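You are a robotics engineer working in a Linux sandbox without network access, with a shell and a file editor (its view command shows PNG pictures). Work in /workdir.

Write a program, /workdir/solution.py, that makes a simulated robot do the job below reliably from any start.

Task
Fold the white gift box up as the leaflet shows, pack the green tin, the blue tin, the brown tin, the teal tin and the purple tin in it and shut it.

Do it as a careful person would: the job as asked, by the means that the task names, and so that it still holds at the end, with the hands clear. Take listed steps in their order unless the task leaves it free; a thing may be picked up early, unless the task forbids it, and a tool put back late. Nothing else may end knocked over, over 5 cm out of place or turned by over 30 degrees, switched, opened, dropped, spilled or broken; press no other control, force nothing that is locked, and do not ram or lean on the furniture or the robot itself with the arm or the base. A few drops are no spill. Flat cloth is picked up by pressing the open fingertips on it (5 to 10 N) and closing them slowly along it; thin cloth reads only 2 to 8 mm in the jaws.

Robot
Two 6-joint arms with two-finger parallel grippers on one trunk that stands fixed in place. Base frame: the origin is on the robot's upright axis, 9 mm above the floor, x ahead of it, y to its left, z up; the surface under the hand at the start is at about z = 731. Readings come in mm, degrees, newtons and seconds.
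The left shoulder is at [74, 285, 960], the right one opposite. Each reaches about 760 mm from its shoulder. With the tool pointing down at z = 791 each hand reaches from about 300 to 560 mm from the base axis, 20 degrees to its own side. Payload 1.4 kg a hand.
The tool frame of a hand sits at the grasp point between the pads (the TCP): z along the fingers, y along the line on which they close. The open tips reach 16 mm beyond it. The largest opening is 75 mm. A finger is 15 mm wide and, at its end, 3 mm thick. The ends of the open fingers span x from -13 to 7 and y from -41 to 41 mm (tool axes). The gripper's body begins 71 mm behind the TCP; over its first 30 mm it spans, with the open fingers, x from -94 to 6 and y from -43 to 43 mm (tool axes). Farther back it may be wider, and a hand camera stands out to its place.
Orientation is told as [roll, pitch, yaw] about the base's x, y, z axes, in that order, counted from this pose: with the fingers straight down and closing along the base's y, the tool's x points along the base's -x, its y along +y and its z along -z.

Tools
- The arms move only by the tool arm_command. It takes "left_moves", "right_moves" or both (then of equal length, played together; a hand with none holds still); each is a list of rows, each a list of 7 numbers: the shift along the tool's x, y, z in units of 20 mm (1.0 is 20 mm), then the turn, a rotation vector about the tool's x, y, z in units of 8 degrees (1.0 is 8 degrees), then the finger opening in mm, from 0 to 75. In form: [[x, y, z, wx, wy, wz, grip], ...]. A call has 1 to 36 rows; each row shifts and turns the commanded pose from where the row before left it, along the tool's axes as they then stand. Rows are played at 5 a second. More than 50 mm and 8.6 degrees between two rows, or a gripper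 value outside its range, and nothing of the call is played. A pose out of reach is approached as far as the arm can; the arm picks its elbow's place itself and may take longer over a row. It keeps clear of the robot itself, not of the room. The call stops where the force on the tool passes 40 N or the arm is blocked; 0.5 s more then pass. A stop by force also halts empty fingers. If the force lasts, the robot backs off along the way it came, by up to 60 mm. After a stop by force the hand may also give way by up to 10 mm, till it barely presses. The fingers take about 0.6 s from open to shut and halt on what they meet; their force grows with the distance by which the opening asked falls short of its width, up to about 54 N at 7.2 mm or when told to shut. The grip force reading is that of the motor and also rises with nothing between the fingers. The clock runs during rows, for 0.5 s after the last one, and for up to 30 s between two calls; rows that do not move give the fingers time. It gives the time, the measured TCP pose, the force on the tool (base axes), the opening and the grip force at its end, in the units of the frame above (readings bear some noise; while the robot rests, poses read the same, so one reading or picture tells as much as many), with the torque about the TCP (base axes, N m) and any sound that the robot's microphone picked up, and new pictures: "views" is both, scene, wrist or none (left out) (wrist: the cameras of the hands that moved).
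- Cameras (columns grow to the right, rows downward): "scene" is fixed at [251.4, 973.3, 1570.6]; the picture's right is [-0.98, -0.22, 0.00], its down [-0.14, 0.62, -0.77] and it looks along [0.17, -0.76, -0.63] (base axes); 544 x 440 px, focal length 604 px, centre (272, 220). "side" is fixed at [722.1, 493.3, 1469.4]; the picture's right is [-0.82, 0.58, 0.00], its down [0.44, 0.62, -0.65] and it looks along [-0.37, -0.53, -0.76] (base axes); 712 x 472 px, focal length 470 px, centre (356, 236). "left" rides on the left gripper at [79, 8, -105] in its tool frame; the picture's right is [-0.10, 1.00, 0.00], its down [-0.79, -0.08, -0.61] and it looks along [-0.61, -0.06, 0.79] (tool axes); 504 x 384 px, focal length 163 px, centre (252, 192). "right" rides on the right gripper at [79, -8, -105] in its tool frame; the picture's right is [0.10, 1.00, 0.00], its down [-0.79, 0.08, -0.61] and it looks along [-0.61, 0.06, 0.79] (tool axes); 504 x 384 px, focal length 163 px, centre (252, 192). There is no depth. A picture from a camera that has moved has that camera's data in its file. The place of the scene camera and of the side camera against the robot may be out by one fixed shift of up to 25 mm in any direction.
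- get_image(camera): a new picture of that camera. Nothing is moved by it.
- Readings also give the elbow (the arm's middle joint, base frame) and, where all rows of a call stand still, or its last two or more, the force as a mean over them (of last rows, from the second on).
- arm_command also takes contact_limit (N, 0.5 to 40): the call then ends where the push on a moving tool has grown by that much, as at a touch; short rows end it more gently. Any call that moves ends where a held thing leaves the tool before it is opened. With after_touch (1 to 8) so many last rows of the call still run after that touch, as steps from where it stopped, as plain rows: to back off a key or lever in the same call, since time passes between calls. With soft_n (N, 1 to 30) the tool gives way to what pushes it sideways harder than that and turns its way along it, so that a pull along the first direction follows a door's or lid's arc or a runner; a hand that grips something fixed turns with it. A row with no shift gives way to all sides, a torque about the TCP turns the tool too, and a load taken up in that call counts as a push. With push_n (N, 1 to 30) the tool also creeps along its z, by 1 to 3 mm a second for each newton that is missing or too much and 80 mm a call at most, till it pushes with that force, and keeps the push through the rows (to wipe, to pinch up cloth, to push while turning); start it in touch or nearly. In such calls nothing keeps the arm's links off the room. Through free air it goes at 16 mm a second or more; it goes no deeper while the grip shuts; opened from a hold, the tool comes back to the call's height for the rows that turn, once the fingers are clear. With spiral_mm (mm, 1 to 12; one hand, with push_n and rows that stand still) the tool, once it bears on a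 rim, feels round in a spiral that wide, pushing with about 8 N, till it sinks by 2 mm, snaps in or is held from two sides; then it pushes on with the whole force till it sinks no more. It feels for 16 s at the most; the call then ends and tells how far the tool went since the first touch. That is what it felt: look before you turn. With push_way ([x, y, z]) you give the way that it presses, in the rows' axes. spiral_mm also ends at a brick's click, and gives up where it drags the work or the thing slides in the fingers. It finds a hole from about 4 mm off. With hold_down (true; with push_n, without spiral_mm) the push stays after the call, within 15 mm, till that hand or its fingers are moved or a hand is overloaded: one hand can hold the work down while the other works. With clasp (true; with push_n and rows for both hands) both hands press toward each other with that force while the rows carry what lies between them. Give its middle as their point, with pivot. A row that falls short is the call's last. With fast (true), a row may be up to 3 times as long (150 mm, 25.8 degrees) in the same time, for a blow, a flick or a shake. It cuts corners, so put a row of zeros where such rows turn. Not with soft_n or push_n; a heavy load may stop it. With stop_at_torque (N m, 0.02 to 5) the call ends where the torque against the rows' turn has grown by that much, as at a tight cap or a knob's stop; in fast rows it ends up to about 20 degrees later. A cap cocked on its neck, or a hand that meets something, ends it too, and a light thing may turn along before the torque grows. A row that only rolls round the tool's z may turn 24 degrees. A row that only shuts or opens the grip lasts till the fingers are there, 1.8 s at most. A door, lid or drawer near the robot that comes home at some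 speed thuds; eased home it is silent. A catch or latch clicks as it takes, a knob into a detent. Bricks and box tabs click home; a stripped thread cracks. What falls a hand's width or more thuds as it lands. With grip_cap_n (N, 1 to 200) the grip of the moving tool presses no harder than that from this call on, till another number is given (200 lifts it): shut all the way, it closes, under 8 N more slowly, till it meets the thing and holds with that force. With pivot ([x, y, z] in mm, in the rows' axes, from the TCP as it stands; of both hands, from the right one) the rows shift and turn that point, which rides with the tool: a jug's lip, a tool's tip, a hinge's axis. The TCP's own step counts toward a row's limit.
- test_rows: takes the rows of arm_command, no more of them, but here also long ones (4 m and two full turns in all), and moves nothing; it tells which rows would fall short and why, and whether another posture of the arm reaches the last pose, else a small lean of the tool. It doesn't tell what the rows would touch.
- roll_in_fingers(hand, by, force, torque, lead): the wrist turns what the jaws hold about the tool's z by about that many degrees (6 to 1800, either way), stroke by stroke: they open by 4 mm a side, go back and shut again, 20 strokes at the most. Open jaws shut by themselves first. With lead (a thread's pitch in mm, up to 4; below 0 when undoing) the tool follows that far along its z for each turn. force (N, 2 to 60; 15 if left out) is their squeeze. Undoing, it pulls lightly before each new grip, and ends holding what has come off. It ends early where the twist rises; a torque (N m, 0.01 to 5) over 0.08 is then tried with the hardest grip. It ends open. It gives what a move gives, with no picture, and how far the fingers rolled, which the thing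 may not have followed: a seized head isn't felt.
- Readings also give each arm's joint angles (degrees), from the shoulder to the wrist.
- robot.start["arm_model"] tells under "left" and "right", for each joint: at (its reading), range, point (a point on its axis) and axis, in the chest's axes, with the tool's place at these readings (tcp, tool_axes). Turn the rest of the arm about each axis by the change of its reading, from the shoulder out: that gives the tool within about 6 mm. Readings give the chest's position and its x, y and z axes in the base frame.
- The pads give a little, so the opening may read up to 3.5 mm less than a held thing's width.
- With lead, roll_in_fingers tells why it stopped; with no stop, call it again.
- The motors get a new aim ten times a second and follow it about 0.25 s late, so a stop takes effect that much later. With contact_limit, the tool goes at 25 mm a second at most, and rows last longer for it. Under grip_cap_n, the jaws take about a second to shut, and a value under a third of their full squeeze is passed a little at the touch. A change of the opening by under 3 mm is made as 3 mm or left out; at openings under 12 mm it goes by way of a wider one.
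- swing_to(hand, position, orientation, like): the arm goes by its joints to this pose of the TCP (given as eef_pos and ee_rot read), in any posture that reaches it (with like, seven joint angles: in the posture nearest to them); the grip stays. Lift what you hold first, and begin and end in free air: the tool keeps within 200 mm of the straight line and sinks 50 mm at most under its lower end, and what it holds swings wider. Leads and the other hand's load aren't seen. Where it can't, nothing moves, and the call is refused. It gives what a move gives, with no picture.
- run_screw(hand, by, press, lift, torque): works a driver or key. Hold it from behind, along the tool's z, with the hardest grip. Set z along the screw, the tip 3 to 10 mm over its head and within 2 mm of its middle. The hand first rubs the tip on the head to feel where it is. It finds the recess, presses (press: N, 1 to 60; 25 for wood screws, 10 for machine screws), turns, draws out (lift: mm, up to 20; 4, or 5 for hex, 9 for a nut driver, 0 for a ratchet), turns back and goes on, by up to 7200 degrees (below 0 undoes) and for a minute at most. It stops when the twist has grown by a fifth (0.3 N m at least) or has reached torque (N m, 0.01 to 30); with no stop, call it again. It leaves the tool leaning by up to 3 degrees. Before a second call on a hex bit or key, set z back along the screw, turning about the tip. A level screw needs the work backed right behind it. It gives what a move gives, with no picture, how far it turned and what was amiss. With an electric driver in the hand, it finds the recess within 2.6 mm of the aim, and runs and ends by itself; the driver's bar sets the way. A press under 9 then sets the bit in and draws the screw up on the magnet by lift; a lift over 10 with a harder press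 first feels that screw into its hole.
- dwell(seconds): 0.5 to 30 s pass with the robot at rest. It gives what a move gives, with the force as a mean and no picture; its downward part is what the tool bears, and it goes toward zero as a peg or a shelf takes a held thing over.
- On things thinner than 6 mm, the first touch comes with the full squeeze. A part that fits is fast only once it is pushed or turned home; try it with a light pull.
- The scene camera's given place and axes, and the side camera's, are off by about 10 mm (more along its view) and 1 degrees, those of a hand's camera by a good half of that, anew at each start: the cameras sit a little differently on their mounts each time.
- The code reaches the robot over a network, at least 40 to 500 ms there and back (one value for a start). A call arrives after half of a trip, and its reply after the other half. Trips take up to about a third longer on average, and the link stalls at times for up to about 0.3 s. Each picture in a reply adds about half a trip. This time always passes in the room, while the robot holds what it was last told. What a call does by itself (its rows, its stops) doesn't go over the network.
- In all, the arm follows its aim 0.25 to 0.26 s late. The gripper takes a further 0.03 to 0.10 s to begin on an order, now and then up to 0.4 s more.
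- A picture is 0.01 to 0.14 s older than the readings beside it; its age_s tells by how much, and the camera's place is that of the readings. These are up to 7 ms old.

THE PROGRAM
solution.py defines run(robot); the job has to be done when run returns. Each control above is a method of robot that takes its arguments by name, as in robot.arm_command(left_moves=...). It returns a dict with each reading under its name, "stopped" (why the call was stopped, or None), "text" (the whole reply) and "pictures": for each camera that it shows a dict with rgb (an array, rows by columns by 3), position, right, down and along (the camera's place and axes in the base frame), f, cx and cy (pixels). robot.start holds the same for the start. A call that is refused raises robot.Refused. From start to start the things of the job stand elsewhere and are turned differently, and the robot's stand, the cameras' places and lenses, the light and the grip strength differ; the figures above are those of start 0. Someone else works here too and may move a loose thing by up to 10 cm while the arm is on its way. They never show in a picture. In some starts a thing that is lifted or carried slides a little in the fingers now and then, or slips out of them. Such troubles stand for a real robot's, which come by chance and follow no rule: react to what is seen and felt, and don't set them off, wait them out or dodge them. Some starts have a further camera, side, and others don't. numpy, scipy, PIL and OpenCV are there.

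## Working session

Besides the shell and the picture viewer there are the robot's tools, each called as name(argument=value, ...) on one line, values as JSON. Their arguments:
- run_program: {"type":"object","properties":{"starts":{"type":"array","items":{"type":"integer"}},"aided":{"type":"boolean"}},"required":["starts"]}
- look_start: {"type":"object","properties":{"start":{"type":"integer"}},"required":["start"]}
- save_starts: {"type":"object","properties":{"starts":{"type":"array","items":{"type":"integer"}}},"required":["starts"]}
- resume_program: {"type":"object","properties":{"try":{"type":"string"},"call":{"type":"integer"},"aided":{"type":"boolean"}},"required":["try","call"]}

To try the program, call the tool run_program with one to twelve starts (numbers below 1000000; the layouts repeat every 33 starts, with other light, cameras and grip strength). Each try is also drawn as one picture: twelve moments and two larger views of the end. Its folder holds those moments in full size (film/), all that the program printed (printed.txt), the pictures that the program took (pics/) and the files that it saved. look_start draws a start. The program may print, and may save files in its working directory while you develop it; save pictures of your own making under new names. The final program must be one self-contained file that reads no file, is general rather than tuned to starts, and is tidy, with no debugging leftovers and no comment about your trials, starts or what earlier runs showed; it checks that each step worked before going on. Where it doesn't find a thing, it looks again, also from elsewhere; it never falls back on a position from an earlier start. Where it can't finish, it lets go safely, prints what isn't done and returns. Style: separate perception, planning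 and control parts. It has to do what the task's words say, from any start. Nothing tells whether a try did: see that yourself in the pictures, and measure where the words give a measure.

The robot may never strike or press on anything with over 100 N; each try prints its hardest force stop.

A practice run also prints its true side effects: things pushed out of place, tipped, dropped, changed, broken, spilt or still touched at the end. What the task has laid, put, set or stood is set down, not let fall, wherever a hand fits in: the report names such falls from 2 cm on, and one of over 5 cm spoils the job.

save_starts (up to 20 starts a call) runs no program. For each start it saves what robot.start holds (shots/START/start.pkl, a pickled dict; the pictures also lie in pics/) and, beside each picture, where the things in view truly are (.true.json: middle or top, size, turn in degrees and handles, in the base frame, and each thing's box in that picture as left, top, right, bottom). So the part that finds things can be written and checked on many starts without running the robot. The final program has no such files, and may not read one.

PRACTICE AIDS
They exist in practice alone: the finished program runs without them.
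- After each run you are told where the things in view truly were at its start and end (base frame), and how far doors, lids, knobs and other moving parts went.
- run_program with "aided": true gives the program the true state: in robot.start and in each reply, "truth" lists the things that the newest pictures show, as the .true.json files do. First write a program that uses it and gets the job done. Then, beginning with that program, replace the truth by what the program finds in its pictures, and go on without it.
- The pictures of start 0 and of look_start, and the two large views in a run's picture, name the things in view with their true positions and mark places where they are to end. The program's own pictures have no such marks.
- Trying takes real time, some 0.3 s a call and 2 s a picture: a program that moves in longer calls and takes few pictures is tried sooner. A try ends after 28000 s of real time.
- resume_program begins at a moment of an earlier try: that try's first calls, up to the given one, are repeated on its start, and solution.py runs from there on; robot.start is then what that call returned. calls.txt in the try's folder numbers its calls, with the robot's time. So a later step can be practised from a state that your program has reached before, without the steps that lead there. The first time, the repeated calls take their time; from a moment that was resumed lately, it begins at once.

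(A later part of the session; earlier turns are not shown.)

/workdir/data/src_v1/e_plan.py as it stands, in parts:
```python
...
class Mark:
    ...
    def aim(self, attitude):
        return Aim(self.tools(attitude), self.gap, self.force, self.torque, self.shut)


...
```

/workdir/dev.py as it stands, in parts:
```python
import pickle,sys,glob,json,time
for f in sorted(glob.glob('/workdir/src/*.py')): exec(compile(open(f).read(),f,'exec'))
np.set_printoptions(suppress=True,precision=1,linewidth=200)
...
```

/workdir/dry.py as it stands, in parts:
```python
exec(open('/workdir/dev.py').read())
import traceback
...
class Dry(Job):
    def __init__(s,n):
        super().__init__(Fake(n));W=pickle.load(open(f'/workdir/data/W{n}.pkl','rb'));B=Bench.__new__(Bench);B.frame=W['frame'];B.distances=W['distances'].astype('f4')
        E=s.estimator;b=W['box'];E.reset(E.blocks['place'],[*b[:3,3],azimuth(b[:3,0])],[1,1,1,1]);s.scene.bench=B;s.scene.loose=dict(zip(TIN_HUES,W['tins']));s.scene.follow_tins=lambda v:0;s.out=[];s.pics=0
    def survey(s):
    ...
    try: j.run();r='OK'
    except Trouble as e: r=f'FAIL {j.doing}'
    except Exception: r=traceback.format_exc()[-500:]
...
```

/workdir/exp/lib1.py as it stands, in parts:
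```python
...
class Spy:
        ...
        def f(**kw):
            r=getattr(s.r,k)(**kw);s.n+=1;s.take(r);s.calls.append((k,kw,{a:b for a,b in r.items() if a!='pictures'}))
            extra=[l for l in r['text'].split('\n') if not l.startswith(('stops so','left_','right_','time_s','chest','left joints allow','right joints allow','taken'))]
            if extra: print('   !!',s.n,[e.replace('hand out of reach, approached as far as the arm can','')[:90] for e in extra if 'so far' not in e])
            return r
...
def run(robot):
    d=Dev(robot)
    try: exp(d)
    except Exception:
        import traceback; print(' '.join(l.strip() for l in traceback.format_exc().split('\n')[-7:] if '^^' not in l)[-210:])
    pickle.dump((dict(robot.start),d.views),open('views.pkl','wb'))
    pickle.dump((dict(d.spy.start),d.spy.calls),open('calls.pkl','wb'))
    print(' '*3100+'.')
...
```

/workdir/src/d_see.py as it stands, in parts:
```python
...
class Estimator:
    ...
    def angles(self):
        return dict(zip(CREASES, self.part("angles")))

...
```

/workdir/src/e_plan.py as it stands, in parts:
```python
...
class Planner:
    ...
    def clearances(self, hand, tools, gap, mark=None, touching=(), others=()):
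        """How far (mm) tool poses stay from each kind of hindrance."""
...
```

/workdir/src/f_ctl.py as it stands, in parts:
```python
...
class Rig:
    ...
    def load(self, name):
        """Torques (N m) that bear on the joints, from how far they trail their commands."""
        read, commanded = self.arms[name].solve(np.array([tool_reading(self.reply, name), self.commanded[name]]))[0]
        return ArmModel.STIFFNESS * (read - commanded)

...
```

```bash
cd /workdir && cat src/d_see.py
```

```text
# ---------------------------------------------------------------------------
# Perception
# ---------------------------------------------------------------------------

class View:
    """One picture with its lens and the arm readings that go with it."""

    def __init__(self, name, picture, joints, gaps):
        self.name, self.joints, self.gaps = name, joints, gaps
        self.rgb = np.asarray(picture["rgb"], np.uint8)
        self.stated = camera_pose(picture)
        self.focal = picture["f"]
        self.centre = vec(picture["cx"], picture["cy"]) - 0.5
        self.grey = cv2.GaussianBlur(self.rgb.astype(np.float32) @ np.float32([0.55, 0.4, 0.05]), (0, 0), 0.7)
        self.slopes = np.dstack(np.gradient(np.log(self.grey + 15))[::-1])
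        self.colour = cv2.GaussianBlur(self.rgb.astype(np.float32), (0, 0), 1.0) + 5
        self.paleness = np.log(self.grey + 15) / 2 - 3 * coolness(self.colour)

    def edge_strength(self, pixels, normals, reach):
        """0 to 1: how plainly an edge with that normal runs within `reach` of each pixel."""
        if not len(pixels):
            return np.zeros(0)
        offsets = np.arange(-reach - 1, reach + 2)
        slopes = sample(self.slopes, pixels[:, None] + offsets[:, None] * normals[:, None])
        across = np.abs((slopes * normals[:, None]).sum(-1))
        along = np.abs((slopes * (normals[:, None, ::-1] * (1, -1))).sum(-1))
        plain = np.maximum(0, across - 2 * along) ** 2
        return (plain / (plain + 0.02 ** 2) * (1 - 0.5 * (offsets / (reach + 1)) ** 2)).max(1)

    def project(self, points):
        return self.centre + self.focal * points[..., :2] / np.maximum(points[..., 2:], 1.0)

    def rays(self, pixels):
        flat = (np.asarray(pixels, float) - self.centre) / self.focal
        return np.concatenate([flat, np.ones_like(flat[..., :1])], -1)

    def shows(self, points, border=3):
        pixels = self.project(points)
        size = self.grey.shape[::-1]
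        return (points[..., 2] > 15) & ((pixels > border) & (pixels < np.subtract(size, border + 1))).all(-1)

    def normal_rates(self, points, normals):
        """Pixels moved along each picture normal per mm that a point moves (camera axes)."""
        depth = points[:, 2:]
        return self.focal / depth * np.c_[normals, -(normals * points[:, :2] / depth).sum(1)]


def coolness(colours):
    """Above zero for the blue and green of the bench tops, about zero for card."""
    cool, red = colours[..., 1:].max(-1), colours[..., 0]
    return (cool - red) / (cool + red)


def masked(image, hidden):
    """The image with no value where it is hidden, nor from its border on."""
    return np.pad(np.where(hidden, np.nan, image)[1:-1, 1:-1], 1, constant_values=np.nan).astype(np.float32)


def sample(image, pixels, how=cv2.INTER_LINEAR):
    pixels = np.clip(pixels, -1e4, 1e4).astype(np.float32)
    flat = pixels.reshape(len(pixels), -1, 2)
    values = cv2.remap(image, flat[..., 0], flat[..., 1], how, borderMode=cv2.BORDER_REPLICATE)
    return values.reshape(pixels.shape[:-1] + image.shape[2:])


def nearest_steps(grey, pixels, normals, spread, either_way):
    """Offset along each normal of the likeliest step from bright to dark, and its contrast."""
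    reach = int(min(30, np.ceil(2.5 * spread.max()))) + 2
    offsets = np.arange(-reach - 2, reach + 3)
    along = np.c_[-normals[:, 1], normals[:, 0]][:, None]
    line = pixels[:, None] + offsets[:, None] * normals[:, None]
    profile = sum(sample(grey, line + shift * along) for shift in (-1.5, 0, 1.5)) / 3
    drop = profile[:, :-2] - profile[:, 2:]
    drop = np.where(either_way[:, None], np.abs(drop), drop)
    before, here, after = drop[:, :-2], drop[:, 1:-1], drop[:, 2:]
    contrast = np.maximum(here, 0) / (np.maximum(profile[:, :-4], profile[:, 4:]) + 15)
    merit = np.sqrt(np.minimum(contrast, 0.3)) * np.exp(-0.5 * (offsets[2:-2] / (1.5 * spread[:, None] + 1)) ** 2)
    rows, best = np.arange(len(pixels)), np.argmax(merit * (here >= before) * (here >= after), 1)
    a, b, c = before[rows, best], here[rows, best], after[rows, best]
    return offsets[best + 2] + np.clip(0.5 * (a - c) / (a - 2 * b + c - 1e-6), -1, 1), contrast[rows, best]


def robust_step(rates, misses, weights, tolerance, prior_information, current):
    """One Gauss-Newton step that lets outliers fade; gives the step and the information."""
    step = np.zeros(len(current))
    for widen in (2.0, 1.4, 1.0, 1.0):
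        fade = 1 / (1 + ((misses - rates @ step) / (widen * tolerance)) ** 2) ** 2
        weighted = rates.T * (weights * fade)
        information = weighted @ rates + prior_information
        step = np.linalg.solve(information, weighted @ misses - prior_information @ current)
    return step, information


class BoxEdges:
    """Points along the cut edges and creases of the blank, and which of them a camera sees."""

    SPACING, GRID, CORNER = 5.0, 2.0, vec(-140, -195)

    def __init__(self):
        self.names = list(PANELS)
        rows = []
        for index, panel in enumerate(PANELS.values()):
            for edge in panel.free_edges:
                rows += self._along(panel.outline[edge], panel.outline[edge + 1], index, False)
            if panel.parent:
                rows += self._along(panel.outline[-1], panel.outline[0], index, True)
        for x0, x1, y0, y1 in SLOTS:
            rows += self._along(vec(x1 - 2, y0, CARD / 2), vec(x0 + 2, y0, CARD / 2), 0, False)
            rows += self._along(vec(x0 + 2, y1, CARD / 2), vec(x1 - 2, y1, CARD / 2), 0, False)
        self.points, self.outward, self.panel, self.crease = (np.array(column) for column in zip(*rows))
        self.parent = np.array([self.names.index(p.parent or "floor") for p in PANELS.values()])
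        self.carries = np.eye(len(self.names), dtype=bool)
        for index in range(1, len(self.names)):
            self.carries[index] |= self.carries[self.parent[index]]
        self.labels = np.full((int(560 * self.GRID), int(280 * self.GRID)), 255, np.uint8)
        for index, panel in enumerate(PANELS.values()):
            cv2.fillPoly(self.labels, [self._cells(panel.outline)], index)
        for x0, x1, y0, y1 in SLOTS:
            cv2.fillPoly(self.labels, [self._cells(np.array([(x0, y0), (x1, y0), (x1, y1), (x0, y1)]))], 255)

    def _along(self, a, b, index, crease):
        count = max(1, round(np.linalg.norm(b - a) / self.SPACING))
        return [(a + (k + 0.5) / count * (b - a), np.cross(unit(b - a), EZ), index, crease) for k in range(count)]

    def _cells(self, points):
        cells = np.round((points[..., :2] - self.CORNER) * self.GRID)
        return np.clip(cells, 0, np.subtract(self.labels.shape[::-1], 1)).astype(np.int32)

    def hanging_on(self, creases):
        return self.carries[self.panel][:, [self.names.index(name) for name in creases]].any(1)

    def covers(self, points):
        """Whether points (box axes) lie under the flat blank."""
        cells = self._cells(points)
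        return self.labels[cells[..., 1], cells[..., 0]] < 255

    def hits(self, frames, eye, points):
        """For each panel and ray from the eye through a point: how far behind the point they meet."""
        rays = unit(points - eye)
        origins = np.einsum("pji,pj->pi", frames[:, :3, :3], eye - frames[:, :3, 3])
        local = rays @ frames[:, :3, :3]
        depth = (CARD / 2 - origins[:, 2:]) / np.where(np.abs(local[..., 2]) < 1e-6, 1e-6, local[..., 2])
        cells = self._cells(origins[:, None] + depth[..., None] * local)
        met = (self.labels[cells[..., 1], cells[..., 0]] == np.arange(len(frames))[:, None]) & (depth > 0)
        return np.where(met, depth - np.linalg.norm(points - eye, axis=1), np.inf)

    def visible(self, frames, eye, chosen=slice(None)):
        """Index, place and outward direction of the points in sight; the card's half thickness
        as a vector where its cut face shows; and whether more card lies behind them."""
        index = np.arange(len(self.points))[chosen]
        panel, crease = self.panel[index], self.crease[index]
        own, parent = frames[panel], frames[self.parent[panel]]
        points = np.einsum("nij,nj->ni", own[:, :3, :3], self.points[index]) + own[:, :3, 3]
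        outward = np.einsum("nij,nj->ni", own[:, :3, :3], self.outward[index])
        face, parent_face = own[:, :3, 2], parent[:, :3, 2]
        to_eye = unit(eye - points)
        facing, parent_facing = (face * to_eye).sum(1), (parent_face * to_eye).sum(1)
        aside = unit(np.cross(np.cross(face, outward), to_eye))
        aside *= np.sign((aside * outward).sum(1))[:, None]
        cut_shows = ((outward * to_eye).sum(1) > 0) & ~crease
        ridge = crease & (facing * parent_facing < 0)
        near = np.sign(facing)[:, None] * face * CARD / 2
        bend = (face * parent_face).sum(1)
        corner = (near + np.sign(parent_facing)[:, None] * parent_face * CARD / 2) / np.maximum(1 + bend, 0.7)[:, None]
        points = points + np.where(ridge[:, None], aside * CARD * 0.43,
                                   np.where(crease[:, None], corner, near * ~cut_shows[:, None]))
        depth = self.hits(frames, eye, points + aside * np.where(cut_shows, 2.5, 1.2)[:, None])
        columns = np.arange(len(index))
        depth[panel, columns] = np.inf
        depth[self.parent[panel[crease]], columns[crease]] = np.inf
        depth = depth.min(0)
        keep = (depth > np.where(crease, -1, 4)) & ~(crease & (bend > 0.9))
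        on_card = np.isfinite(depth) | (crease & ~ridge)
        return index[keep], points[keep], aside[keep], (near * cut_shows[:, None])[keep], on_card[keep]


class Estimator:
    """A Kalman filter over the box's place and creases and the errors of the arms and cameras,
    fed by the edges of the box in the pictures."""

    PLAY = vec(0.2, 0.15, 0.25, 0.6, 0.5, 0.4)
    ROCK = vec(0.3, 0.15, 0.15)
    FINGER_OUTLINE = np.array([(7.1, 23.4, -57), (7, 21.6, -49.2), (6.6, 6.4, -12), (6.3, 1.8, 14.6),
                               (6.3, 0, 14.6), (-7.6, 0, 14.6), (-17.6, 0, 4), (-39.4, 0, -30)])

    def __init__(self, arms):
        self.arms, self.edges = arms, BoxEdges()
        self.blocks, means, spreads = {}, [], []
        parts = [("place", np.zeros(4), np.ones(4)), ("rock", np.zeros(3), self.ROCK),
                 ("angles", np.zeros(len(CREASES)), np.full(len(CREASES), 0.05))]
        for name in HANDS:
            parts += [((name, "offset"), np.zeros(6), vec(1.3, 0.8, 0.9, 2.3, 2.3, 1.5)),
                      ((name, "sag"), vec(0, 0.03, 0.15, 0.3, 0.3, 0), vec(0.01, 0.06, 0.15, 0.3, 0.4, 0.01)),
                      ((name, "play"), np.zeros(6), self.PLAY),
                      ((name, "slack"), np.zeros(3), np.full(3, 2.0)),
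                      ((name, "mount"), np.zeros(6), vec(3, 3, 6, 0.45, 0.45, 0.45))]
        parts += [((name, "mount"), np.zeros(6), vec(13, 13, 18, 0.8, 0.8, 0.8)) for name in ("scene", "side")]
        for key, mean, spread in parts:
            self.blocks[key] = np.arange(len(means), len(means) + len(mean))
            means += list(mean)
            spreads += list(spread)
        self.state, self.covariance = np.array(means), np.diag(np.square(spreads))
        self.clutter = np.zeros((0, 4))

    def part(self, key, state=None):
        return (self.state if state is None else state)[self.blocks[key]]

    def reset(self, indices, values, spreads):
        self.covariance[indices, :] = self.covariance[:, indices] = 0
        self.covariance[indices, indices] = np.square(spreads)
        self.state[indices] = values

    def box(self, state=None):
        """The box's axes as it lies flat on the bench."""
        x, y, z, yaw = self.part("place", state)
        return pose(turn(EZ, yaw), (x, y, z))

    def angles(self):
        return dict(zip(CREASES, self.part("angles")))

    def angle_spread(self, name):
        index = self.blocks["angles"][CREASES.index(name)]
        return np.sqrt(self.covariance[index, index])

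    def expect_angle(self, name, degrees, spread):
        self.reset(self.blocks["angles"][CREASES.index(name)], degrees, spread)

    def expect_shift(self, millimetres, degrees, box=None):
        indices = self.blocks["place"][[0, 1, 3]]
        self.covariance[indices, indices] += np.square([millimetres, millimetres, degrees])
        if box is not None:
            self.state[indices] = box[0, 3], box[1, 3], azimuth(box[:3, 0])

    def arm_moved(self, name, joint_travel):
        indices = self.blocks[name, "play"]
        kept = 0.9 * np.exp(-joint_travel / 40)
        self.state[indices] *= kept
        self.covariance[indices, :] *= kept
        self.covariance[:, indices] *= kept
        self.covariance[indices, indices] += (1 - kept ** 2) * self.PLAY ** 2

    def joint_error(self, name, joints, state=None):
        return (self.part((name, "offset"), state) + self.part((name, "play"), state)
                + self.part((name, "sag"), state) * self.arms[name].weight_torques(joints))

    def tool(self, name, joints, state=None):
        """Where a tool truly is at these joint readings."""
        tool = self.arms[name].chain(joints + self.joint_error(name, joints, state))[0]
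        return tool @ pose(None, self.part((name, "slack"), state))

    def readings_for(self, name, tool):
        """The joint readings at which a tool truly stands at this pose."""
        joints = self.arms[name].solve(tool @ pose(None, -self.part((name, "slack"))))[0]
        return joints - self.joint_error(name, joints)

    def mount(self, name, state=None):
        return self.arms[name].camera @ twist(self.part((name, "mount"), state))

    def camera(self, view, state=None):
        if view.name in HANDS:
            return self.tool(view.name, view.joints[view.name], state) @ self.mount(view.name, state)
        return view.stated @ twist(self.part((view.name, "mount"), state))

    def _camera_in_box(self, view, state=None):
        return inverse(self.box(state) @ twist(np.r_[0, 0, self.part("rock", state), 0])) @ self.camera(view, state)

    def hidden(self, view):
        """Mask of the pixels that the robot or a tin covers."""
        mask = np.zeros(view.grey.shape, np.uint8)
        to_camera = inverse(self.camera(view))
        spheres = [self.clutter]
        for name in HANDS:
            if name == view.name:
                mask |= self._own_hand(view)
            else:
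                centres, radii = self.arms[name].hull(self.tool(name, view.joints[name]), view.gaps[name])
                spheres.append(np.c_[centres, radii + 5])
        spheres = np.vstack(spheres)
        centres = apply(to_camera, spheres[:, :3])
        rows, columns = mask.shape
        rays = unit(view.rays(np.stack(np.meshgrid(np.arange(2, columns, 4), np.arange(2, rows, 4)), -1)))
        grazing = np.sqrt(np.maximum((centres ** 2).sum(1) - spheres[:, 3] ** 2, 1))
        covered = (rays @ centres.T > grazing).any(-1).astype(np.uint8)
        return mask | cv2.resize(covered, (columns, rows), interpolation=cv2.INTER_NEAREST)

    def _own_hand(self, view):
        mask = np.zeros(view.grey.shape, np.uint8)
        opening = (0, view.gaps[view.name] / 2, 0)
        tip = np.array([(7, 0, 16), (-8, 0, 16), (7, 2, 16), (7, 7, -12), (7, 0, -12), (-30, 0, -12)]) + opening
        root = np.array([(7, 7, -12), (-30, 0, -12), (7, 23, -49), (7, 25, -62), (7, 0, -62),
                         (-85, 0, -52), (-85, 24, -66)]) + opening
        body = np.array([(x, y, z) for x in (7, -94) for y in (-45, 45) for z in (-58, -85)]
                        + [(-15, y, -150) for y in (-30, 30)])
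        for piece in (tip, root, tip * (1, -1, 1), root * (1, -1, 1), body):
            pixels = view.project(apply(inverse(self.mount(view.name)), piece))
            cv2.fillConvexPoly(mask, cv2.convexHull(pixels.astype(np.int32)), 1)
        return cv2.dilate(mask, np.ones((9, 9), np.uint8))

    def see_fingers(self, view):
        """Find how a hand's camera sits on its mount from the outline of its fingers."""
        points, along = [], []
        for edge, count in enumerate((5, 12, 12, 2, 0, 6, 8)):
            a, b = self.FINGER_OUTLINE[edge:edge + 2] + (0, view.gaps[view.name] / 2, 0)
            points += [a + (k + 0.5) / count * (b - a) for k in range(count)]
            along += [unit(b - a)] * count
        points = np.vstack([points, np.multiply(points, (1, -1, 1))])
        along = np.vstack([along, np.multiply(along, (-1, 1, -1))])
        indices = self.blocks[view.name, "mount"]
        prior = self.covariance[np.ix_(indices, indices)] + np.diag(np.square([0.2, 0.2, 0.4, 0.03, 0.03, 0.1]))
        change = np.zeros(6)
        for spread in (6, 4, 3, 2, 1.2, 0.8, 0.6):
            to_camera = inverse(self.mount(view.name) @ twist(change))
            local = apply(to_camera, points)
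            pixels = view.project(local)
            normals = unit(view.project(apply(to_camera, points + 0.1 * along)) - pixels)[:, ::-1] * (1, -1)
            misses, contrast = nearest_steps(view.grey, pixels, normals, np.full(len(pixels), spread),
                                             np.zeros(len(pixels), bool))
            rate = view.normal_rates(local, normals)
            step, information = robust_step(-np.c_[rate, np.radians(np.cross(local, rate))], misses,
                                            (contrast > 0.08) / spread ** 2, spread, np.linalg.inv(prior), change)
            change += step
        quality = np.mean((np.abs(misses) < 1) & (contrast > 0.08))
        if quality > 0.6:
            self._absorb(np.eye(len(self.state))[indices], prior, change, information)
        return quality

    def _absorb(self, rates, prior, change, information):
        gain = self.covariance @ rates.T @ np.linalg.inv(prior)
        self.state += gain @ change
        self.covariance -= gain @ (prior - np.linalg.inv(information)) @ gain.T
        self.covariance = (self.covariance + self.covariance.T) / 2

    def _view_rates(self, view, camera):
        """How the camera's pose against the box, and the creases, follow from the state."""
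        rates = np.zeros((6 + len(CREASES), len(self.state)))
        rates[6:, self.blocks["angles"]] = np.eye(len(CREASES))
        for key, indices in self.blocks.items():
            if key in ("place", "rock") or key[0] == view.name:
                for index in indices:
                    state = self.state.copy()
                    state[index] += 0.01
                    moved = self._camera_in_box(view, state)
                    rates[:6, index] = np.r_[apply(inverse(camera), moved[:3, 3]), rotation_between(camera, moved)] / 0.01
        return rates

    def _outline(self, view, hidden, camera, angles, chosen=slice(None)):
        """The box's edge points in a picture, as the model has them."""
        frames = np.array(list(panel_frames(dict(zip(CREASES, angles))).values()))
        index, points, aside, thickness, on_card = self.edges.visible(frames, camera[:3, 3], chosen)
        to_camera = inverse(camera)
        keep = view.shows(apply(to_camera, points))
        cells = np.round(view.project(apply(to_camera, points[keep]))).astype(int)
        keep[keep] = hidden[cells[:, 1], cells[:, 0]] == 0
        local = apply(to_camera, points[keep])
        normals = unit((aside[keep] @ camera[:3, :3])[:, :2])
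        rate = view.normal_rates(local, normals)
        return SimpleNamespace(frames=frames, panel=self.edges.panel[index[keep]], points=points[keep], local=local,
                               pixels=view.project(local), normals=normals, rate=rate, on_card=on_card[keep],
                               crease=self.edges.crease[index[keep]],
                               band=np.abs((rate * (thickness[keep] @ camera[:3, :3])).sum(1)))

    def _outline_rates(self, outline, camera):
        columns = [-outline.rate, -np.radians(np.cross(outline.local, outline.rate))]
        rate = outline.rate @ camera[:3, :3].T
        for index, name in enumerate(CREASES, 1):
            frame, panel = outline.frames[index], PANELS[name]
            motion = np.cross(frame[:3, :3] @ panel.axis, outline.points - apply(frame, panel.hinge))
            columns.append(np.radians((motion * rate).sum(1)) * self.edges.carries[outline.panel, index])
        return np.column_stack(columns)

    def rate_angles(self, view, trials):
        """How well a picture bears out each trial, a dict of angles for some of the creases."""
        hidden, camera, angles, chosen = self.hidden(view), view.in_box, self.angles(), self.edges.hanging_on(trials[0])
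        scores = []
        for trial in trials:
            outline = self._outline(view, hidden, camera, {**angles, **trial}.values(), chosen)
            strength = view.edge_strength(outline.pixels, outline.normals, 2)
            scores.append(np.sum((strength - 0.4) * np.where(outline.crease, 0.4, 1)))
        return np.array(scores)

    def search(self, view, millimetres, degrees, without=()):
        """The slide of the box over the bench that best fits its silhouette to a picture, and how well."""
        camera, hidden = self._camera_in_box(view), self.hidden(view)
        frames = np.array(list(panel_frames(self.angles()).values()))
        _, points, aside, _, on_card = self.edges.visible(frames, camera[:3, 3], ~self.edges.hanging_on(without))
        points, aside = points[~on_card][::2], aside[~on_card][::2]
        if len(points) < 10:
            return 0.0, np.eye(4)
        paleness = masked(view.paleness, hidden)
        best = (0.0, np.eye(4))
        for step, reach, swing in ((12, millimetres, degrees), (4, 16, 4)):
            pairs = np.array([points - step * aside, points + step * aside])
            shifts = square_grid(step, reach)
            around, best = best[1], (-1.0, best[1])
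            for yaw in np.arange(-swing, swing + 0.1, step / 4):
                to_camera = inverse(camera) @ around
                local = apply(to_camera @ pose(turn(EZ, yaw)), pairs) + (shifts @ to_camera[:3, :3].T)[:, None, None]
                values = sample(paleness, view.project(local.astype(np.float32)))
                scores = np.nansum(np.clip((values[:, 0] - values[:, 1]) / 0.5, 0, 1) - 0.35, 1) / len(points)
                if scores.max() > best[0]:
                    best = (scores.max(), around @ pose(turn(EZ, yaw), shifts[scores.argmax()]))
        return best

    def see_box(self, view, slide=None, without=()):
        """Fit the box, but for what hangs on some creases, to a picture and take the result in, beginning
        where a search has found it if there was one. Gives the share of edges that fit."""
        hidden, start = self.hidden(view), self._camera_in_box(view)
        view.in_box, rates = start, self._view_rates(view, start)
        noise = np.r_[0.4, 0.4, 0.6, 0.1, 0.1, 0.1, np.minimum(1.0, [self.angle_spread(n) for n in CREASES])]
        prior = rates @ self.covariance @ rates.T + np.diag(noise ** 2)
        first = start if slide is None else inverse(slide) @ start
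        change = np.r_[apply(inverse(start), first[:3, 3]), rotation_between(start, first), np.zeros(len(CREASES))]
        for narrowing in (1.0, 0.7, 0.45, 0.28, 0.15, 0.07, 0.03, 0.0):
            camera = start @ twist(change[:6])
            outline = self._outline(view, hidden, camera, self.part("angles") + change[6:], ~self.edges.hanging_on(without))
            if len(outline.pixels) < 25:
                return 0.0
            slopes = self._outline_rates(outline, camera)
            spread = narrowing * np.minimum(np.sqrt(((slopes @ prior) * slopes).sum(1)), 14 if slide is None else 5)
            spread += 0.6 + 0.4 * outline.band
            misses, contrast = nearest_steps(view.grey, outline.pixels, outline.normals, spread, outline.on_card)
            misses -= 0.6 * np.clip(misses, -outline.band, outline.band)
            trust = np.clip(contrast / np.where(outline.on_card, 0.06, 0.12) - 0.3, 0, 1) / (1 + outline.on_card)
            step, information = robust_step(slopes, misses, 0.5 * trust / spread ** 2, spread,
                                            np.linalg.inv(prior), change)
            change += step
        fits = (np.abs(misses) < 1.2 + 0.4 * outline.band) & (trust > 0.1)
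        quality = np.average(fits, weights=np.where(outline.on_card, 0.2, 1))
        self.last = (view, hidden, outline, fits)  # DEV
        if quality > 0.45:
            self._absorb(rates, prior, change, information)
            view.in_box = start @ twist(change[:6])
        return quality
```

```bash
cd /workdir && cat src/d_seeb.py src/d_seec.py; cat mk.sh show.sh last.sh; sed -n 1,60p exp/lib1.py
```

```text
TIN_RADIUS, TIN_HEIGHT = 25.0, 26.0
TIN_HUES = {"green": 125, "blue": 225, "brown": 22, "teal": 180, "purple": 272}


def tin_scores(view, camera, hidden, feet, colour):
    """Up to 1: how much of the outline of a tin of that colour a picture shows at each place."""
    around = heading(np.arange(0, 360, 15))
    rim = feet[:, None] + TIN_RADIUS * around
    rim[..., 2] += TIN_HEIGHT * (((camera[:3, 3] - rim) * around).sum(-1) < 0)
    on, beyond = view.project(apply(inverse(camera), [rim, rim + 3 * around]).astype(np.float32))
    step = beyond - on + 1.2 * unit(beyond - on)
    toward, off = np.moveaxis(view.colour @ heading(vec(0, 120, 240) - TIN_HUES[colour])[:, :2], -1, 0)
    likeness = masked(np.maximum(toward - 0.9 * np.abs(off), 0), hidden)
    inside, outside = sample(likeness, on - step), sample(likeness, on + step)
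    return np.nansum(np.tanh(3 * np.maximum(0, inside - outside) / (inside + 20)), 1) / len(around)


def find_tin(estimator, view, colour, around, reach):
    """The likeliest place of a tin's foot within `reach` of a point, and its score."""
    camera, hidden = estimator.box() @ view.in_box, estimator.hidden(view)
    for step, extent in ((4, reach), (1, 7)):
        feet = around + square_grid(step, extent)
        scores = tin_scores(view, camera, hidden, feet, colour)
        around = feet[scores.argmax()]
    return np.average(feet, 0, np.exp((scores - scores.max()) / 0.02)), scores.max()


def find_tins(estimator, views, colours, around, reach):
    """Where the tins of these colours stand, by the pictures together; those not seen are left out."""
    feet = around + square_grid(5, reach)
    size = round(np.sqrt(len(feet)))
    sights = [(view, estimator.box() @ view.in_box, estimator.hidden(view)) for view in views]
    scores = {colour: np.array([cv2.dilate(tin_scores(*sight, feet, colour).reshape(size, size), np.ones((5, 5))).ravel()
                                for sight in sights]) for colour in colours}
    found, vacant = {}, np.ones(len(feet))
    while scores:
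        votes = {colour: (each ** 4).sum(0) * vacant for colour, each in scores.items()}
        colour = max(votes, key=lambda name: votes[name].max())
        spot = votes[colour].argmax()
        seen = [(*find_tin(estimator, view, colour, feet[spot], 16), view.name in HANDS)
                for view, score in zip(views, scores.pop(colour)[:, spot]) if score > 0.55]
        if seen:
            found[colour] = np.average([place for place, _, _ in seen], 0,
                                       [score ** 8 * (1 + 3 * close) for _, score, close in seen])
            vacant *= np.linalg.norm(feet - found[colour], axis=1) > 1.7 * TIN_RADIUS
    return found


class Bench:
    """A plan of the bench top, made while the blank lies flat: its near edge and the things that stand on it.
    Its axes have their origin on the edge in front of the robot, x across the bench."""

    CELL, CORNER, SHAPE = 5.0, vec(-100, -900, 0), (170, 340, 76)
    HEIGHT_BY_WIDTH = (0, 45, 50), (0, 90, 280)
    CHEST = 190

    def __init__(self, estimator, views, tins):
        self.frame = self._near_edge(estimator, views)
        cells = np.moveaxis(np.indices(self.SHAPE[:2] + (1,))[..., 0], 0, -1)
        local = self.CORNER + self.CELL * cells
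        points = apply(self.frame, local)
        ours = estimator.edges.covers(apply(inverse(estimator.box()), points))
        for tin in tins:
            ours |= np.linalg.norm(points - tin, axis=-1) < TIN_RADIUS + 6
        clear = self._seen_bare(estimator, views, points) | ndimage.binary_dilation(ours, iterations=2)
        taken = ndimage.binary_opening(~clear & (local[..., 0] > 10) & (points[..., 0] > self.CHEST), np.ones((4, 6)))
        inward = ndimage.distance_transform_edt(taken, (self.CELL, 1e4))
        solid = np.interp(inward, *self.HEIGHT_BY_WIDTH)[..., None] > self.CELL * np.arange(self.SHAPE[2])
        self.distances = ndimage.distance_transform_edt(~solid, self.CELL).astype(np.float32)

    def room(self, points):
        """How far points are from the things on the bench."""
        cells = np.rint((apply(inverse(self.frame), points) - self.CORNER) / self.CELL).astype(int)
        return self.distances[tuple(np.moveaxis(np.clip(cells, 0, np.subtract(self.SHAPE, 1)), -1, 0))]

    def inset(self, points):
        """How far points lie behind the near edge."""
        return apply(inverse(self.frame), points)[..., 0]

    def _near_edge(self, estimator, views):
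        level = estimator.box()[2, 3]
        points = (square_grid(self.CELL, 500) + (400, 0, level)).reshape(201, 201, 3)
        bare = points[self._seen_bare(estimator, views, points)]
        best = (-1, None)
        for angle in np.arange(-60, 60, 0.5):
            counts = np.histogram(bare @ heading(angle), np.arange(0, 500, 2.5))[0]
            rise = np.convolve(counts, np.r_[np.ones(10), -2 * np.ones(10)], "valid")
            if rise.max() > best[0]:
                best = (rise.max(), pose(turn(EZ, angle), 2.5 * (rise.argmax() + 8) * heading(angle) + level * EZ))
        return best[1]

    @staticmethod
    def _seen_bare(estimator, views, points):
        card = estimator.edges.covers(apply(inverse(estimator.box()), points))
        border, bare = ndimage.binary_dilation(card, iterations=6) & ~card, np.zeros(card.shape, bool)
        for view in views:
            local = apply(inverse(estimator.box() @ view.in_box), points)
            tint = sample(masked(coolness(view.colour), estimator.hidden(view)), view.project(local))
            tints = [tint[region & np.isfinite(tint)] for region in (card, border)]
            if min(map(len, tints)) > 50:
                bare |= ndimage.binary_erosion(tint > np.mean([np.median(values) for values in tints]))
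        return bare


class Scene:
    """What is known of the box, the tins and the bench, kept up to date from pictures."""

    def __init__(self, estimator):
        self.estimator, self.bench, self.surveyed = estimator, None, []
        self.loose, self.packed = {}, {}

    def tins(self, but=None):
        """Where the tins' feet are, in base axes."""
        packed = {colour: apply(self.estimator.box(), spot) for colour, spot in self.packed.items()}
        return [place for colour, place in {**self.loose, **packed}.items() if colour != but]

    def find_blank(self, views):
        """Search the whole bench for the flat blank; says whether it was there."""
        estimator = self.estimator
        estimator.reset(estimator.blocks["place"], (400, 100, 740, 0), (1, 1, 10, 1))
        score, slide = max((estimator.search(view, 290, 180) for view in views), key=lambda found: found[0])
        estimator.expect_shift(30, 6, estimator.box() @ slide)
        return score > 0.14

    def survey(self, views):
        """Take in pictures of the flat blank, and draw up the bench and the tins from all so far."""
        estimator = self.estimator
        for view in sorted(views, key=lambda view: -estimator.search(view, 72, 12)[0]):
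            if view.name in HANDS:
                estimator.see_fingers(view)
            score, slide = estimator.search(view, 72, 12)
            if score > 0.06 and estimator.see_box(view, slide) > 0.6:
                self.surveyed.append(view)
        self.loose = find_tins(estimator, self.surveyed, TIN_HUES, apply(estimator.box(), (60, -100, 0)), 460)
        self.bench = Bench(estimator, self.surveyed, self.loose.values())

    def follow_box(self, view, without=()):
        """Take in a picture of the box, which may have been moved; gives the share of edges that fit."""
        estimator = self.estimator
        estimator.clutter = tin_spheres(self.tins())
        estimator.expect_shift(1.5, 0.7)
        here, (there, slide) = estimator.search(view, 0, 0, without)[0], estimator.search(view, 120, 45, without)
        if there > max(0.25, here + 0.12):
            estimator.expect_shift(25, 6, estimator.box() @ slide)
        return estimator.see_box(view, without=without)

    def read_angles(self, views, trials):
        """Take the trial that pictures already followed bear out best."""
        scores = sum(self.estimator.rate_angles(view, trials) for view in views)
        for name, angle in trials[scores.argmax()].items():
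            self.estimator.expect_angle(name, angle, 3)

    def follow_tins(self, views):
        """Find the loose tins again, in case one has been moved."""
        if self.loose:
            places = np.array(list(self.loose.values()))
            middle, reach = (places.max(0) + places.min(0)) / 2, np.ptp(places, axis=0).max() / 2 + 130
            for colour, place in find_tins(self.estimator, views, self.loose, middle, reach).items():
                gaps = {other: np.linalg.norm(place - known) for other, known in self.loose.items()}
                if gaps.pop(colour) > 15 and min(gaps.values(), default=99) > 35:
                    self.loose[colour] = place


def tin_spheres(feet):
    return np.array([(*(foot + TIN_HEIGHT / 2 * EZ), TIN_RADIUS + 4) for foot in feet]).reshape(-1, 4)
cd /workdir; cat src/[a-f]_*.py exp/lib1.py exp/lib3.py exp/$1.py > solution.py
for r in $(ls -d /workdir/runs/* | sort | tail -${1:-1}); do echo "== $r"; cut -c1-${3:-220} $r/printed.txt | grep -v '^ *\.\?$' | grep -v '^  File\|^    [a-z^~]' | head -${2:-60}; done
ls -d /workdir/runs/* | sort | tail -${1:-1}
import time,pickle
DRY=False;RESUME=None
np.set_printoptions(suppress=True,precision=1,linewidth=200)
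TN={'left side':'side-','right side':'side+','left front ear':'front ear-','right front ear':'front ear+','left back ear':'back ear-','right back ear':'back ear+','front wall':'front','wall top':'rim','inner wall':'inner','back wall':'back','lid':'lid','left lid wing':'wing-','right lid wing':'wing+','lid flap':'flap'}
def f1(v): return '['+' '.join(f'{x:.1f}' for x in v)+']'
def f0(v): return '['+' '.join(f'{x:.0f}' for x in v)+']'
OWN=('back','lid','wing+','wing-','flap')
class Spy:
    def __init__(s,robot):
        s.r=robot;s.start=robot.start;s.Refused=robot.Refused;s.n=0;s.calls=[];s.ang={};s.tins=[t['centre'] for t in robot.start.get('truth',[]) if t['name']=='tin'];s.take(robot.start)
    def take(s,r):
        if DRY and s.n: return
        for t in r.get('truth',[]):
            if t['name']=='white gift box':
                s.B=pose(turn(EZ,t['yaw']),[*t['centre'][:2],t['foot_top_z'][0]]); s.bt=f0([*t['centre'],t['yaw'],t['tilt']])
            elif 'now' in t and t['name'][15:] in TN: s.ang[TN[t['name'][15:]]]=t['now']
    def __getattr__(s,k):
        def f(**kw):
            r=getattr(s.r,k)(**kw);s.n+=1;s.take(r);s.calls.append((k,kw,{a:b for a,b in r.items() if a!='pictures'}))
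            extra=[l for l in r['text'].split('\n') if not l.startswith(('stops so','left_','right_','time_s','chest','left joints allow','right joints allow','taken'))]
            if extra: print('   !!',s.n,[e.replace('hand out of reach, approached as far as the arm can','')[:90] for e in extra if 'so far' not in e])
            return r
        return f
class Dev:
    def __init__(s,robot):
        s.spy=Spy(robot)
        ck=RESUME and pickle.load(open('/workdir/runs/%s/%s.ck'%RESUME,'rb'))
        if ck: s.spy.start=ck['start'];s.spy.n=ck['n'];s.spy.ang=ck['ang'];s.spy.B=ck['B'];s.spy.bt='';s.spy.tins=ck['tins']
        s.rig=Rig(s.spy);s.E=E=s.rig.estimator;B=s.spy.B
        E.reset(E.blocks['place'],[*B[:3,3],azimuth(B[:3,0])],[2,2,2,1])
        s.side={h:0 for h in HANDS};s.views=[];s.shown={};s.B0=B
        if ck:
            s.B0=ck['B0'];E.state,E.covariance=ck['E'];vars(s.rig).update(ck['rig']);s.rig.aim={h:Aim(**a) for h,a in ck['aim'].items()};s.shown=dict(s.spy.ang)
            if DRY: robot.r=s.rig.reply
            return
        if DRY: return
        for k,v in s.spy.ang.items():
            if abs(v)>.5: E.expect_angle(k,v,1.)
        for h in HANDS: E.see_fingers(s.rig.view(h));E.see_box(s.rig.view(h))
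    def save(s,name):
        pickle.dump(dict(start=dict(s.spy.start),n=s.spy.n,ang=s.spy.ang,B=s.spy.B,B0=s.B0,tins=s.spy.tins,E=(s.E.state,s.E.covariance),aim={h:vars(a) for h,a in s.rig.aim.items()},rig={k:dict(getattr(s.rig,k)) for k in ('commanded','lag','trim','wanted','reply')}),open(name+'.ck','wb'));print('CKPT',name,s.spy.n)
    def fake(s,name,th):
        if DRY: s.spy.ang[name]=th;s.E.expect_angle(name,th,1)
    def go(s,tag='',stride=30,sweep=7.5,look=False,cap=None,**paths):
        B=s.E.box()
        for h,p in paths.items():
            m=min(s.rig.arms[h].solve(B@a.tool)[1] for a in (p if isinstance(p,list) else [p]))
            if m<3: print('   MARGIN',h,round(m))
        try: s.rig.play({h:[a.placed(B) for a in (p if isinstance(p,list) else [p])] for h,p in paths.items()},stride,sweep,**({'grip_cap_n':cap} if cap else {}))
        except Trouble as e:
            if 'held thing' not in str(e) and 'force on' not in str(e): raise
        if look: s.look(*paths)
        if tag: s.log(tag,list(paths)[:1])
    def planner(s):
        n=s.B0[:3,:3]@unit(vec(1,0,-.5));o=apply(s.B0,(200,0,0))
        return Planner(s.E,np.array([[*c,29] for c in s.spy.tins]).reshape(-1,4),lambda p:np.hypot(np.maximum((o-p)@n,0),np.maximum(-130-(p-o)@s.B0[:3,1],0)))
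    def others(s):
        P=s.planner();return {h:P.spheres(o,s.rig.commanded[o],s.rig.tool(o)) for h,o in (HANDS,HANDS[::-1])}
    def travel(s,h,aim):
        t=s.planner().way(h,s.rig.aim[h].tool,aim.tool,max(aim.gap,s.rig.aim[h].gap),s.others()[h])
```

```bash
cd /workdir && python3 - <<'E'
s=open('dry.py').read()
s=s.replace("r=f'FAIL {j.doing}'","r=f'FAIL {j.doing}: {e} @'+'>'.join(f.name for f in traceback.extract_tb(e.__traceback__)[2:])")
open('dry.py','w').write(s)
E
cat > dr.sh <<'E'
cd /workdir; export OMP_NUM_THREADS=1 OPENBLAS_NUM_THREADS=1; echo $@ | xargs -n1 -P2 python3 dry.py
E
chmod +x dr.sh; time ./dr.sh 5 0
```

```text
5 FAIL raising the back wall: the right hand has no clear way @fold>clear_hands>rest>go_to>way 34s [loc rim>[418  22  -2]]
0 FAIL raising the back wall: the right hand has no clear way @fold>clear_hands>rest>go_to>way 104s [loo side+>[391  87   7]] [loc rim>[431  87   7]] [rai back>[351 187  15]]
real	1m44.829s
user	2m15.807s
sys	0m1.844s
```

```bash
cd /workdir && cat > t_dbg.py <<'E'
__name__='x'
exec(open('/workdir/dry.py').read())
j=Dry(int(sys.argv[1]));j.ATTEMPTS=2
try: j.run()
except Trouble as e:
    tb=e.__traceback__
    while tb.tb_next: tb=tb.tb_next
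    L=tb.tb_frame.f_locals;print(j.doing,e,j.out)
    if 'ends' in L:
        print({k:v.round() for k,v in L['ends'].items()});print(L['first'],L['last'],L['start'][:3,3],L['goal'][:3,3]);print({k:round(v) for k,v in L['self'].angles.items()})
        if 'best' in L:
            g=L['self'].clearances(L['hand'],L['best'][3],L['gap'],others=L['others']);print(L['best'][:3])
            for k,v in g.items(): print(k,v[::2].round().astype(int))
E
OMP_NUM_THREADS=1 python3 t_dbg.py 5
```

```text
raising the back wall the right hand has no clear way ['[loc rim>[418  22  -2]]']
{'edge': array([1057., 1156.]), 'reach': array([39., 14.]), 'box': array([ -8., 339.]), 'bench': array([-59., 239.]), 'trunk': array([ 32., 137.]), 'tins': array([  0., 239.]), 'things': array([ 60., 132.]), 'other arm': array([337., 462.])}
[ 38.5  35.4 134.1   7.9  72.  -47.1] [-21.9  -3.  104.   72.1  66.3 -73.3] [ 248.1 -123.9  701.7] [ 325.  -376.6  992.7]
{'side+': 90, 'side-': 90, 'front ear+': 90, 'front ear-': 90, 'back ear+': 78, 'back ear-': 78, 'front': 90, 'rim': 85, 'inner': 95, 'back': 42, 'lid': 20, 'wing+': 0, 'wing-': 0, 'flap': 0}
(np.float64(18.81535894921327), np.float64(14.665543518174964), [array([ -2.7, -46.7,  97.1,  15.3,  77.1, -50.3]), array([-41.6,  11.3,  77.9,  45. ,  51.9, -38.4])])
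edge [1069 1092 1116 1139 1161 1182 1203 1222 1239 1254 1268 1279 1288 1295 1299 1301 1300 1296 1289 1279 1267 1252 1234 1214 1191 1166 1138 1109 1130 1151 1171 1189 1207 1223 1238 1251 1263 1274 1283
 1290 1297 1301 1304 1306 1307 1306 1304 1298 1288 1275 1261 1245 1228 1209 1189 1168]
reach [40 41 42 44 45 46 48 49 50 52 53 54 56 57 58 60 61 62 64 63 60 57 54 51 48 45 42 39 42 45 48 51 54 57 60 59 57 55 54 52 51 49 48 46 45 43 42 39 36 33 30 27 24 21 18 15]
box [-17  -1   9  17  15  15  33  56  81 108 136 166 196 228 260 292 325 358 371 372 373 374 375 376 376 377 377 377 376 376 375 374 374 373 373 372 372 371 371 371 370 370 370 370 371 371 371 371 370
 370 369 369 369 368 359 345]
bench [-50 -32 -11   9  29  50  73  97 123 149 177 206 235 265 296 326 357 381 404 427 450 472 492 512 530 548 563 577 571 564 556 547 537 526 515 503 490 477 463 449 435 420 405 390 375 359 344 333 325
 310 296 283 271 260 251 243]
trunk [ 40  57  76  94 112 129 148 162 166 171 176 182 188 194 200 206 213 219 220 221 222 223 224 225 226 226 219 213 217 223 229 229 229 229 229 228 228 228 228 227 227 226 226 225 225 224 224 221 215
 209 204 198 192 184 167 147]
tins [  7  21  27  40  59  73  88 106 127 149 172 193 214 238 263 291 319 348 373 399 424 448 472 496 519 540 558 575 568 561 554 543 532 522 511 501 492 482 473 463 453 444 435 427 419 412 406 390 364
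 339 315 294 276 260 249 241]
things [ 60  65  76  89 101 118 126 138 149 161 160 162 166 175 192 206 211 211 211 211 211 211 211 211 211 211 211 211 211 211 211 207 197 185 176 164 152 141 128 116 106  98  91  85  73  66  61  60  61
  64  66  75  84  97 110 123]
other arm [341 348 356 364 372 376 381 382 381 382 386 392 401 412 424 433 435 438 441 444 447 450 454 457 460 462 464 465 472 467 459 451 445 441 437 435 435 435 438 441 447 453 461 470 480 491 502 505 499
 493 487 481 476 472 467 463]
```

```bash
cd /workdir && python3 - <<'E'
s=open('dry.py').read()
s=s.replace("s.out=[];s.pics=0","s.out=[];s.pics=0;s.rig.tool=lambda h:s.rig.aim[h].tool")
open('dry.py','w').write(s)
E
time ./dr.sh 5 0 2 14
```

```text
5 OK 55s [loc rim>[418  22  -2]] [fol wing+>[398  22  38]] drag[ 559 -163] [shu lid>[398  22  -2]]
0 OK 120s [loo side+>[391  87   7]] [loc rim>[431  87   7]] [rai back>[351 187  15]] [fol wing+>[391  37  39]] [shu lid>[391  37  -1]]
2 OK 99s [rai side->[375  14  15]] [loc rim>[395  39   7]] [fol wing+>[395  14  39]] [shu lid>[395  14  -1]]
14 OK 117s park[ 354 -305] [loo side+>[383 -34  13]] [loc rim>[383 -59  21]] [rai back>[403  91   5]] [fol wing+>[403  41  37]] [shu lid>[403  41   5]]
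real	3m58.054s
user	6m21.634s
sys	0m6.172s
```

```bash
cd /workdir && rm -rf /tmp/snap && mkdir /tmp/snap && cp -r src dev.py dry.py /tmp/snap/ && sed -i 's#/workdir/src#/tmp/snap/src#; s#/workdir/dev.py#/tmp/snap/dev.py#' /tmp/snap/*.py && (cd /tmp/snap; export OMP_NUM_THREADS=1 OPENBLAS_NUM_THREADS=1; echo 1 3 4 6 7 8 9 10 11 12 13 15 16 17 18 19 20 21 22 23 24 25 26 27 28 29 30 31 | nohup nice xargs -n1 -P2 python3 dry.py > /tmp/dryall.txt 2>&1 &) ; python3 - <<'E'
import pickle,json
s=pickle.load(open('/workdir/shots/5/start.pkl','rb'));print(s.keys())
import glob
f=glob.glob('/workdir/shots/5/pics/*scene.true.json')[0]
t=json.load(open(f));t=t if isinstance(t,list) else t.get('things',t)
for x in t: print(str(x)[:230])
E
ls runs | tail -3; ls runs/$(ls runs | tail -1)
```

```text
dict_keys(['stopped', 'text', 'time_s', 'left_eef_pos', 'left_ee_rot', 'left_contact_force', 'left_wrist_torque', 'left_finger_gap', 'left_grip_force', 'left_joint angles', 'left_elbow', 'right_eef_pos', 'right_ee_rot', 'right_contact_force', 'right_wrist_torque', 'right_finger_gap', 'right_grip_force', 'right_joint angles', 'right_elbow', 'chest position', 'chest axes', 'pictures', 'arm_model'])
{'name': 'white gift box', 'centre': [378.0, 47.0, 739.0], 'size': [183.0, 193.0, 3.0], 'yaw': -2.0, 'tilt': 0, 'foot_top_z': [737.0, 740.0], 'box': [243, 224, 366, 305]}
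{'name': 'tin', 'centre': [264.0, -175.0, 750.0], 'size': [50.0, 50.0, 26.0], 'yaw': 125.0, 'tilt': 0, 'foot_top_z': [737.0, 763.0], 'box': [384, 207, 408, 229]}
{'name': 'white gift box inside', 'top': [378.0, 49.0, 740.0], 'size': [156.0, 156.0], 'yaw': -2.0}
{'name': 'tin', 'centre': [385.0, -234.0, 750.0], 'size': [50.0, 50.0, 26.0], 'yaw': 14.0, 'tilt': 0, 'foot_top_z': [737.0, 763.0], 'box': [345, 181, 367, 201]}
{'name': 'tin', 'centre': [685.0, -129.0, 750.0], 'size': [50.0, 50.0, 26.0], 'yaw': 140.0, 'tilt': 0, 'foot_top_z': [737.0, 763.0], 'box': [217, 170, 236, 189]}
{'name': 'tin', 'centre': [490.0, -208.0, 750.0], 'size': [50.0, 50.0, 26.0], 'yaw': -169.0, 'tilt': 0, 'foot_top_z': [737.0, 763.0], 'box': [301, 175, 322, 194]}
{'name': 'tin', 'centre': [610.0, -216.0, 750.0], 'size': [50.0, 50.0, 26.0], 'yaw': -102.0, 'tilt': 0, 'foot_top_z': [737.0, 763.0], 'box': [259, 162, 279, 180]}
{'name': 'white gift box left side', 'centre': [265.0, 51.0, 739.0], 'moves': 'turns', 'axis': [0.03, 1.0, 0.0], 'pivot': [287.0, 50.0, 739.0], 'now': 0.0, 'shut_open': [90.0, 0.0], 'box': [325, 251, 384, 314]}
{'name': 'white gift box left front ear', 'centre': [262.0, -69.0, 739.0], 'handles': [[270.0, -90.0, 739.0]], 'moves': 'turns', 'axis': [-1.0, 0.03, 0.0], 'pivot': [262.0, -42.0, 739.0], 'now': 0.0, 'shut_open': [90.0, 0.0], 'box
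{'name': 'white gift box left back ear', 'centre': [269.0, 169.0, 739.0], 'handles': [[279.0, 186.0, 739.0]], 'moves': 'turns', 'axis': [1.0, -0.03, 0.0], 'pivot': [268.0, 144.0, 739.0], 'now': 0.0, 'shut_open': [90.0, 0.0], 'box'
{'name': 'white gift box front wall', 'centre': [375.0, -71.0, 739.0], 'moves': 'turns', 'axis': [-1.0, 0.03, 0.0], 'pivot': [375.0, -49.0, 739.0], 'now': -0.0, 'shut_open': [90.0, 0.0], 'box': [290, 215, 374, 251]}
{'name': 'white gift box inner wall', 'centre': [373.0, -120.0, 739.0], 'handles': [[373.0, -133.0, 739.0]], 'moves': 'turns', 'axis': [-1.0, 0.03, 0.0], 'pivot': [374.0, -99.0, 739.0], 'now': 0.0, 'shut_open': [90.0, 0.0], 'box':
{'name': 'white gift box wall top', 'centre': [374.0, -96.0, 739.0], 'moves': 'turns', 'axis': [-1.0, 0.03, 0.0], 'pivot': [374.0, -92.0, 739.0], 'now': 0.0, 'shut_open': [90.0, 0.0], 'box': [301, 214, 374, 239]}
{'name': 'white gift box back wall', 'centre': [382.0, 166.0, 739.0], 'moves': 'turns', 'axis': [1.0, -0.03, 0.0], 'pivot': [381.0, 144.0, 739.0], 'now': -0.0, 'shut_open': [90.0, 0.0], 'box': [231, 273, 325, 320]}
{'name': 'white gift box right side', 'centre': [491.0, 44.0, 739.0], 'moves': 'turns', 'axis': [-0.03, -1.0, 0.0], 'pivot': [470.0, 44.0, 739.0], 'now': 0.0, 'shut_open': [90.0, 0.0], 'box': [226, 219, 289, 272]}
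{'name': 'driftwood stick', 'centre': [289.0, -392.0, 746.0], 'size': [185.0, 26.0, 17.0], 'yaw': -97.0, 'tilt': 0, 'foot_top_z': [737.0, 754.0], 'box': [395, 173, 409, 190]}
061_start5
062_start5
063_start5
calls.pkl
calls.txt
film
film.png
pics
printed.txt
solution.py
views.pkl
```

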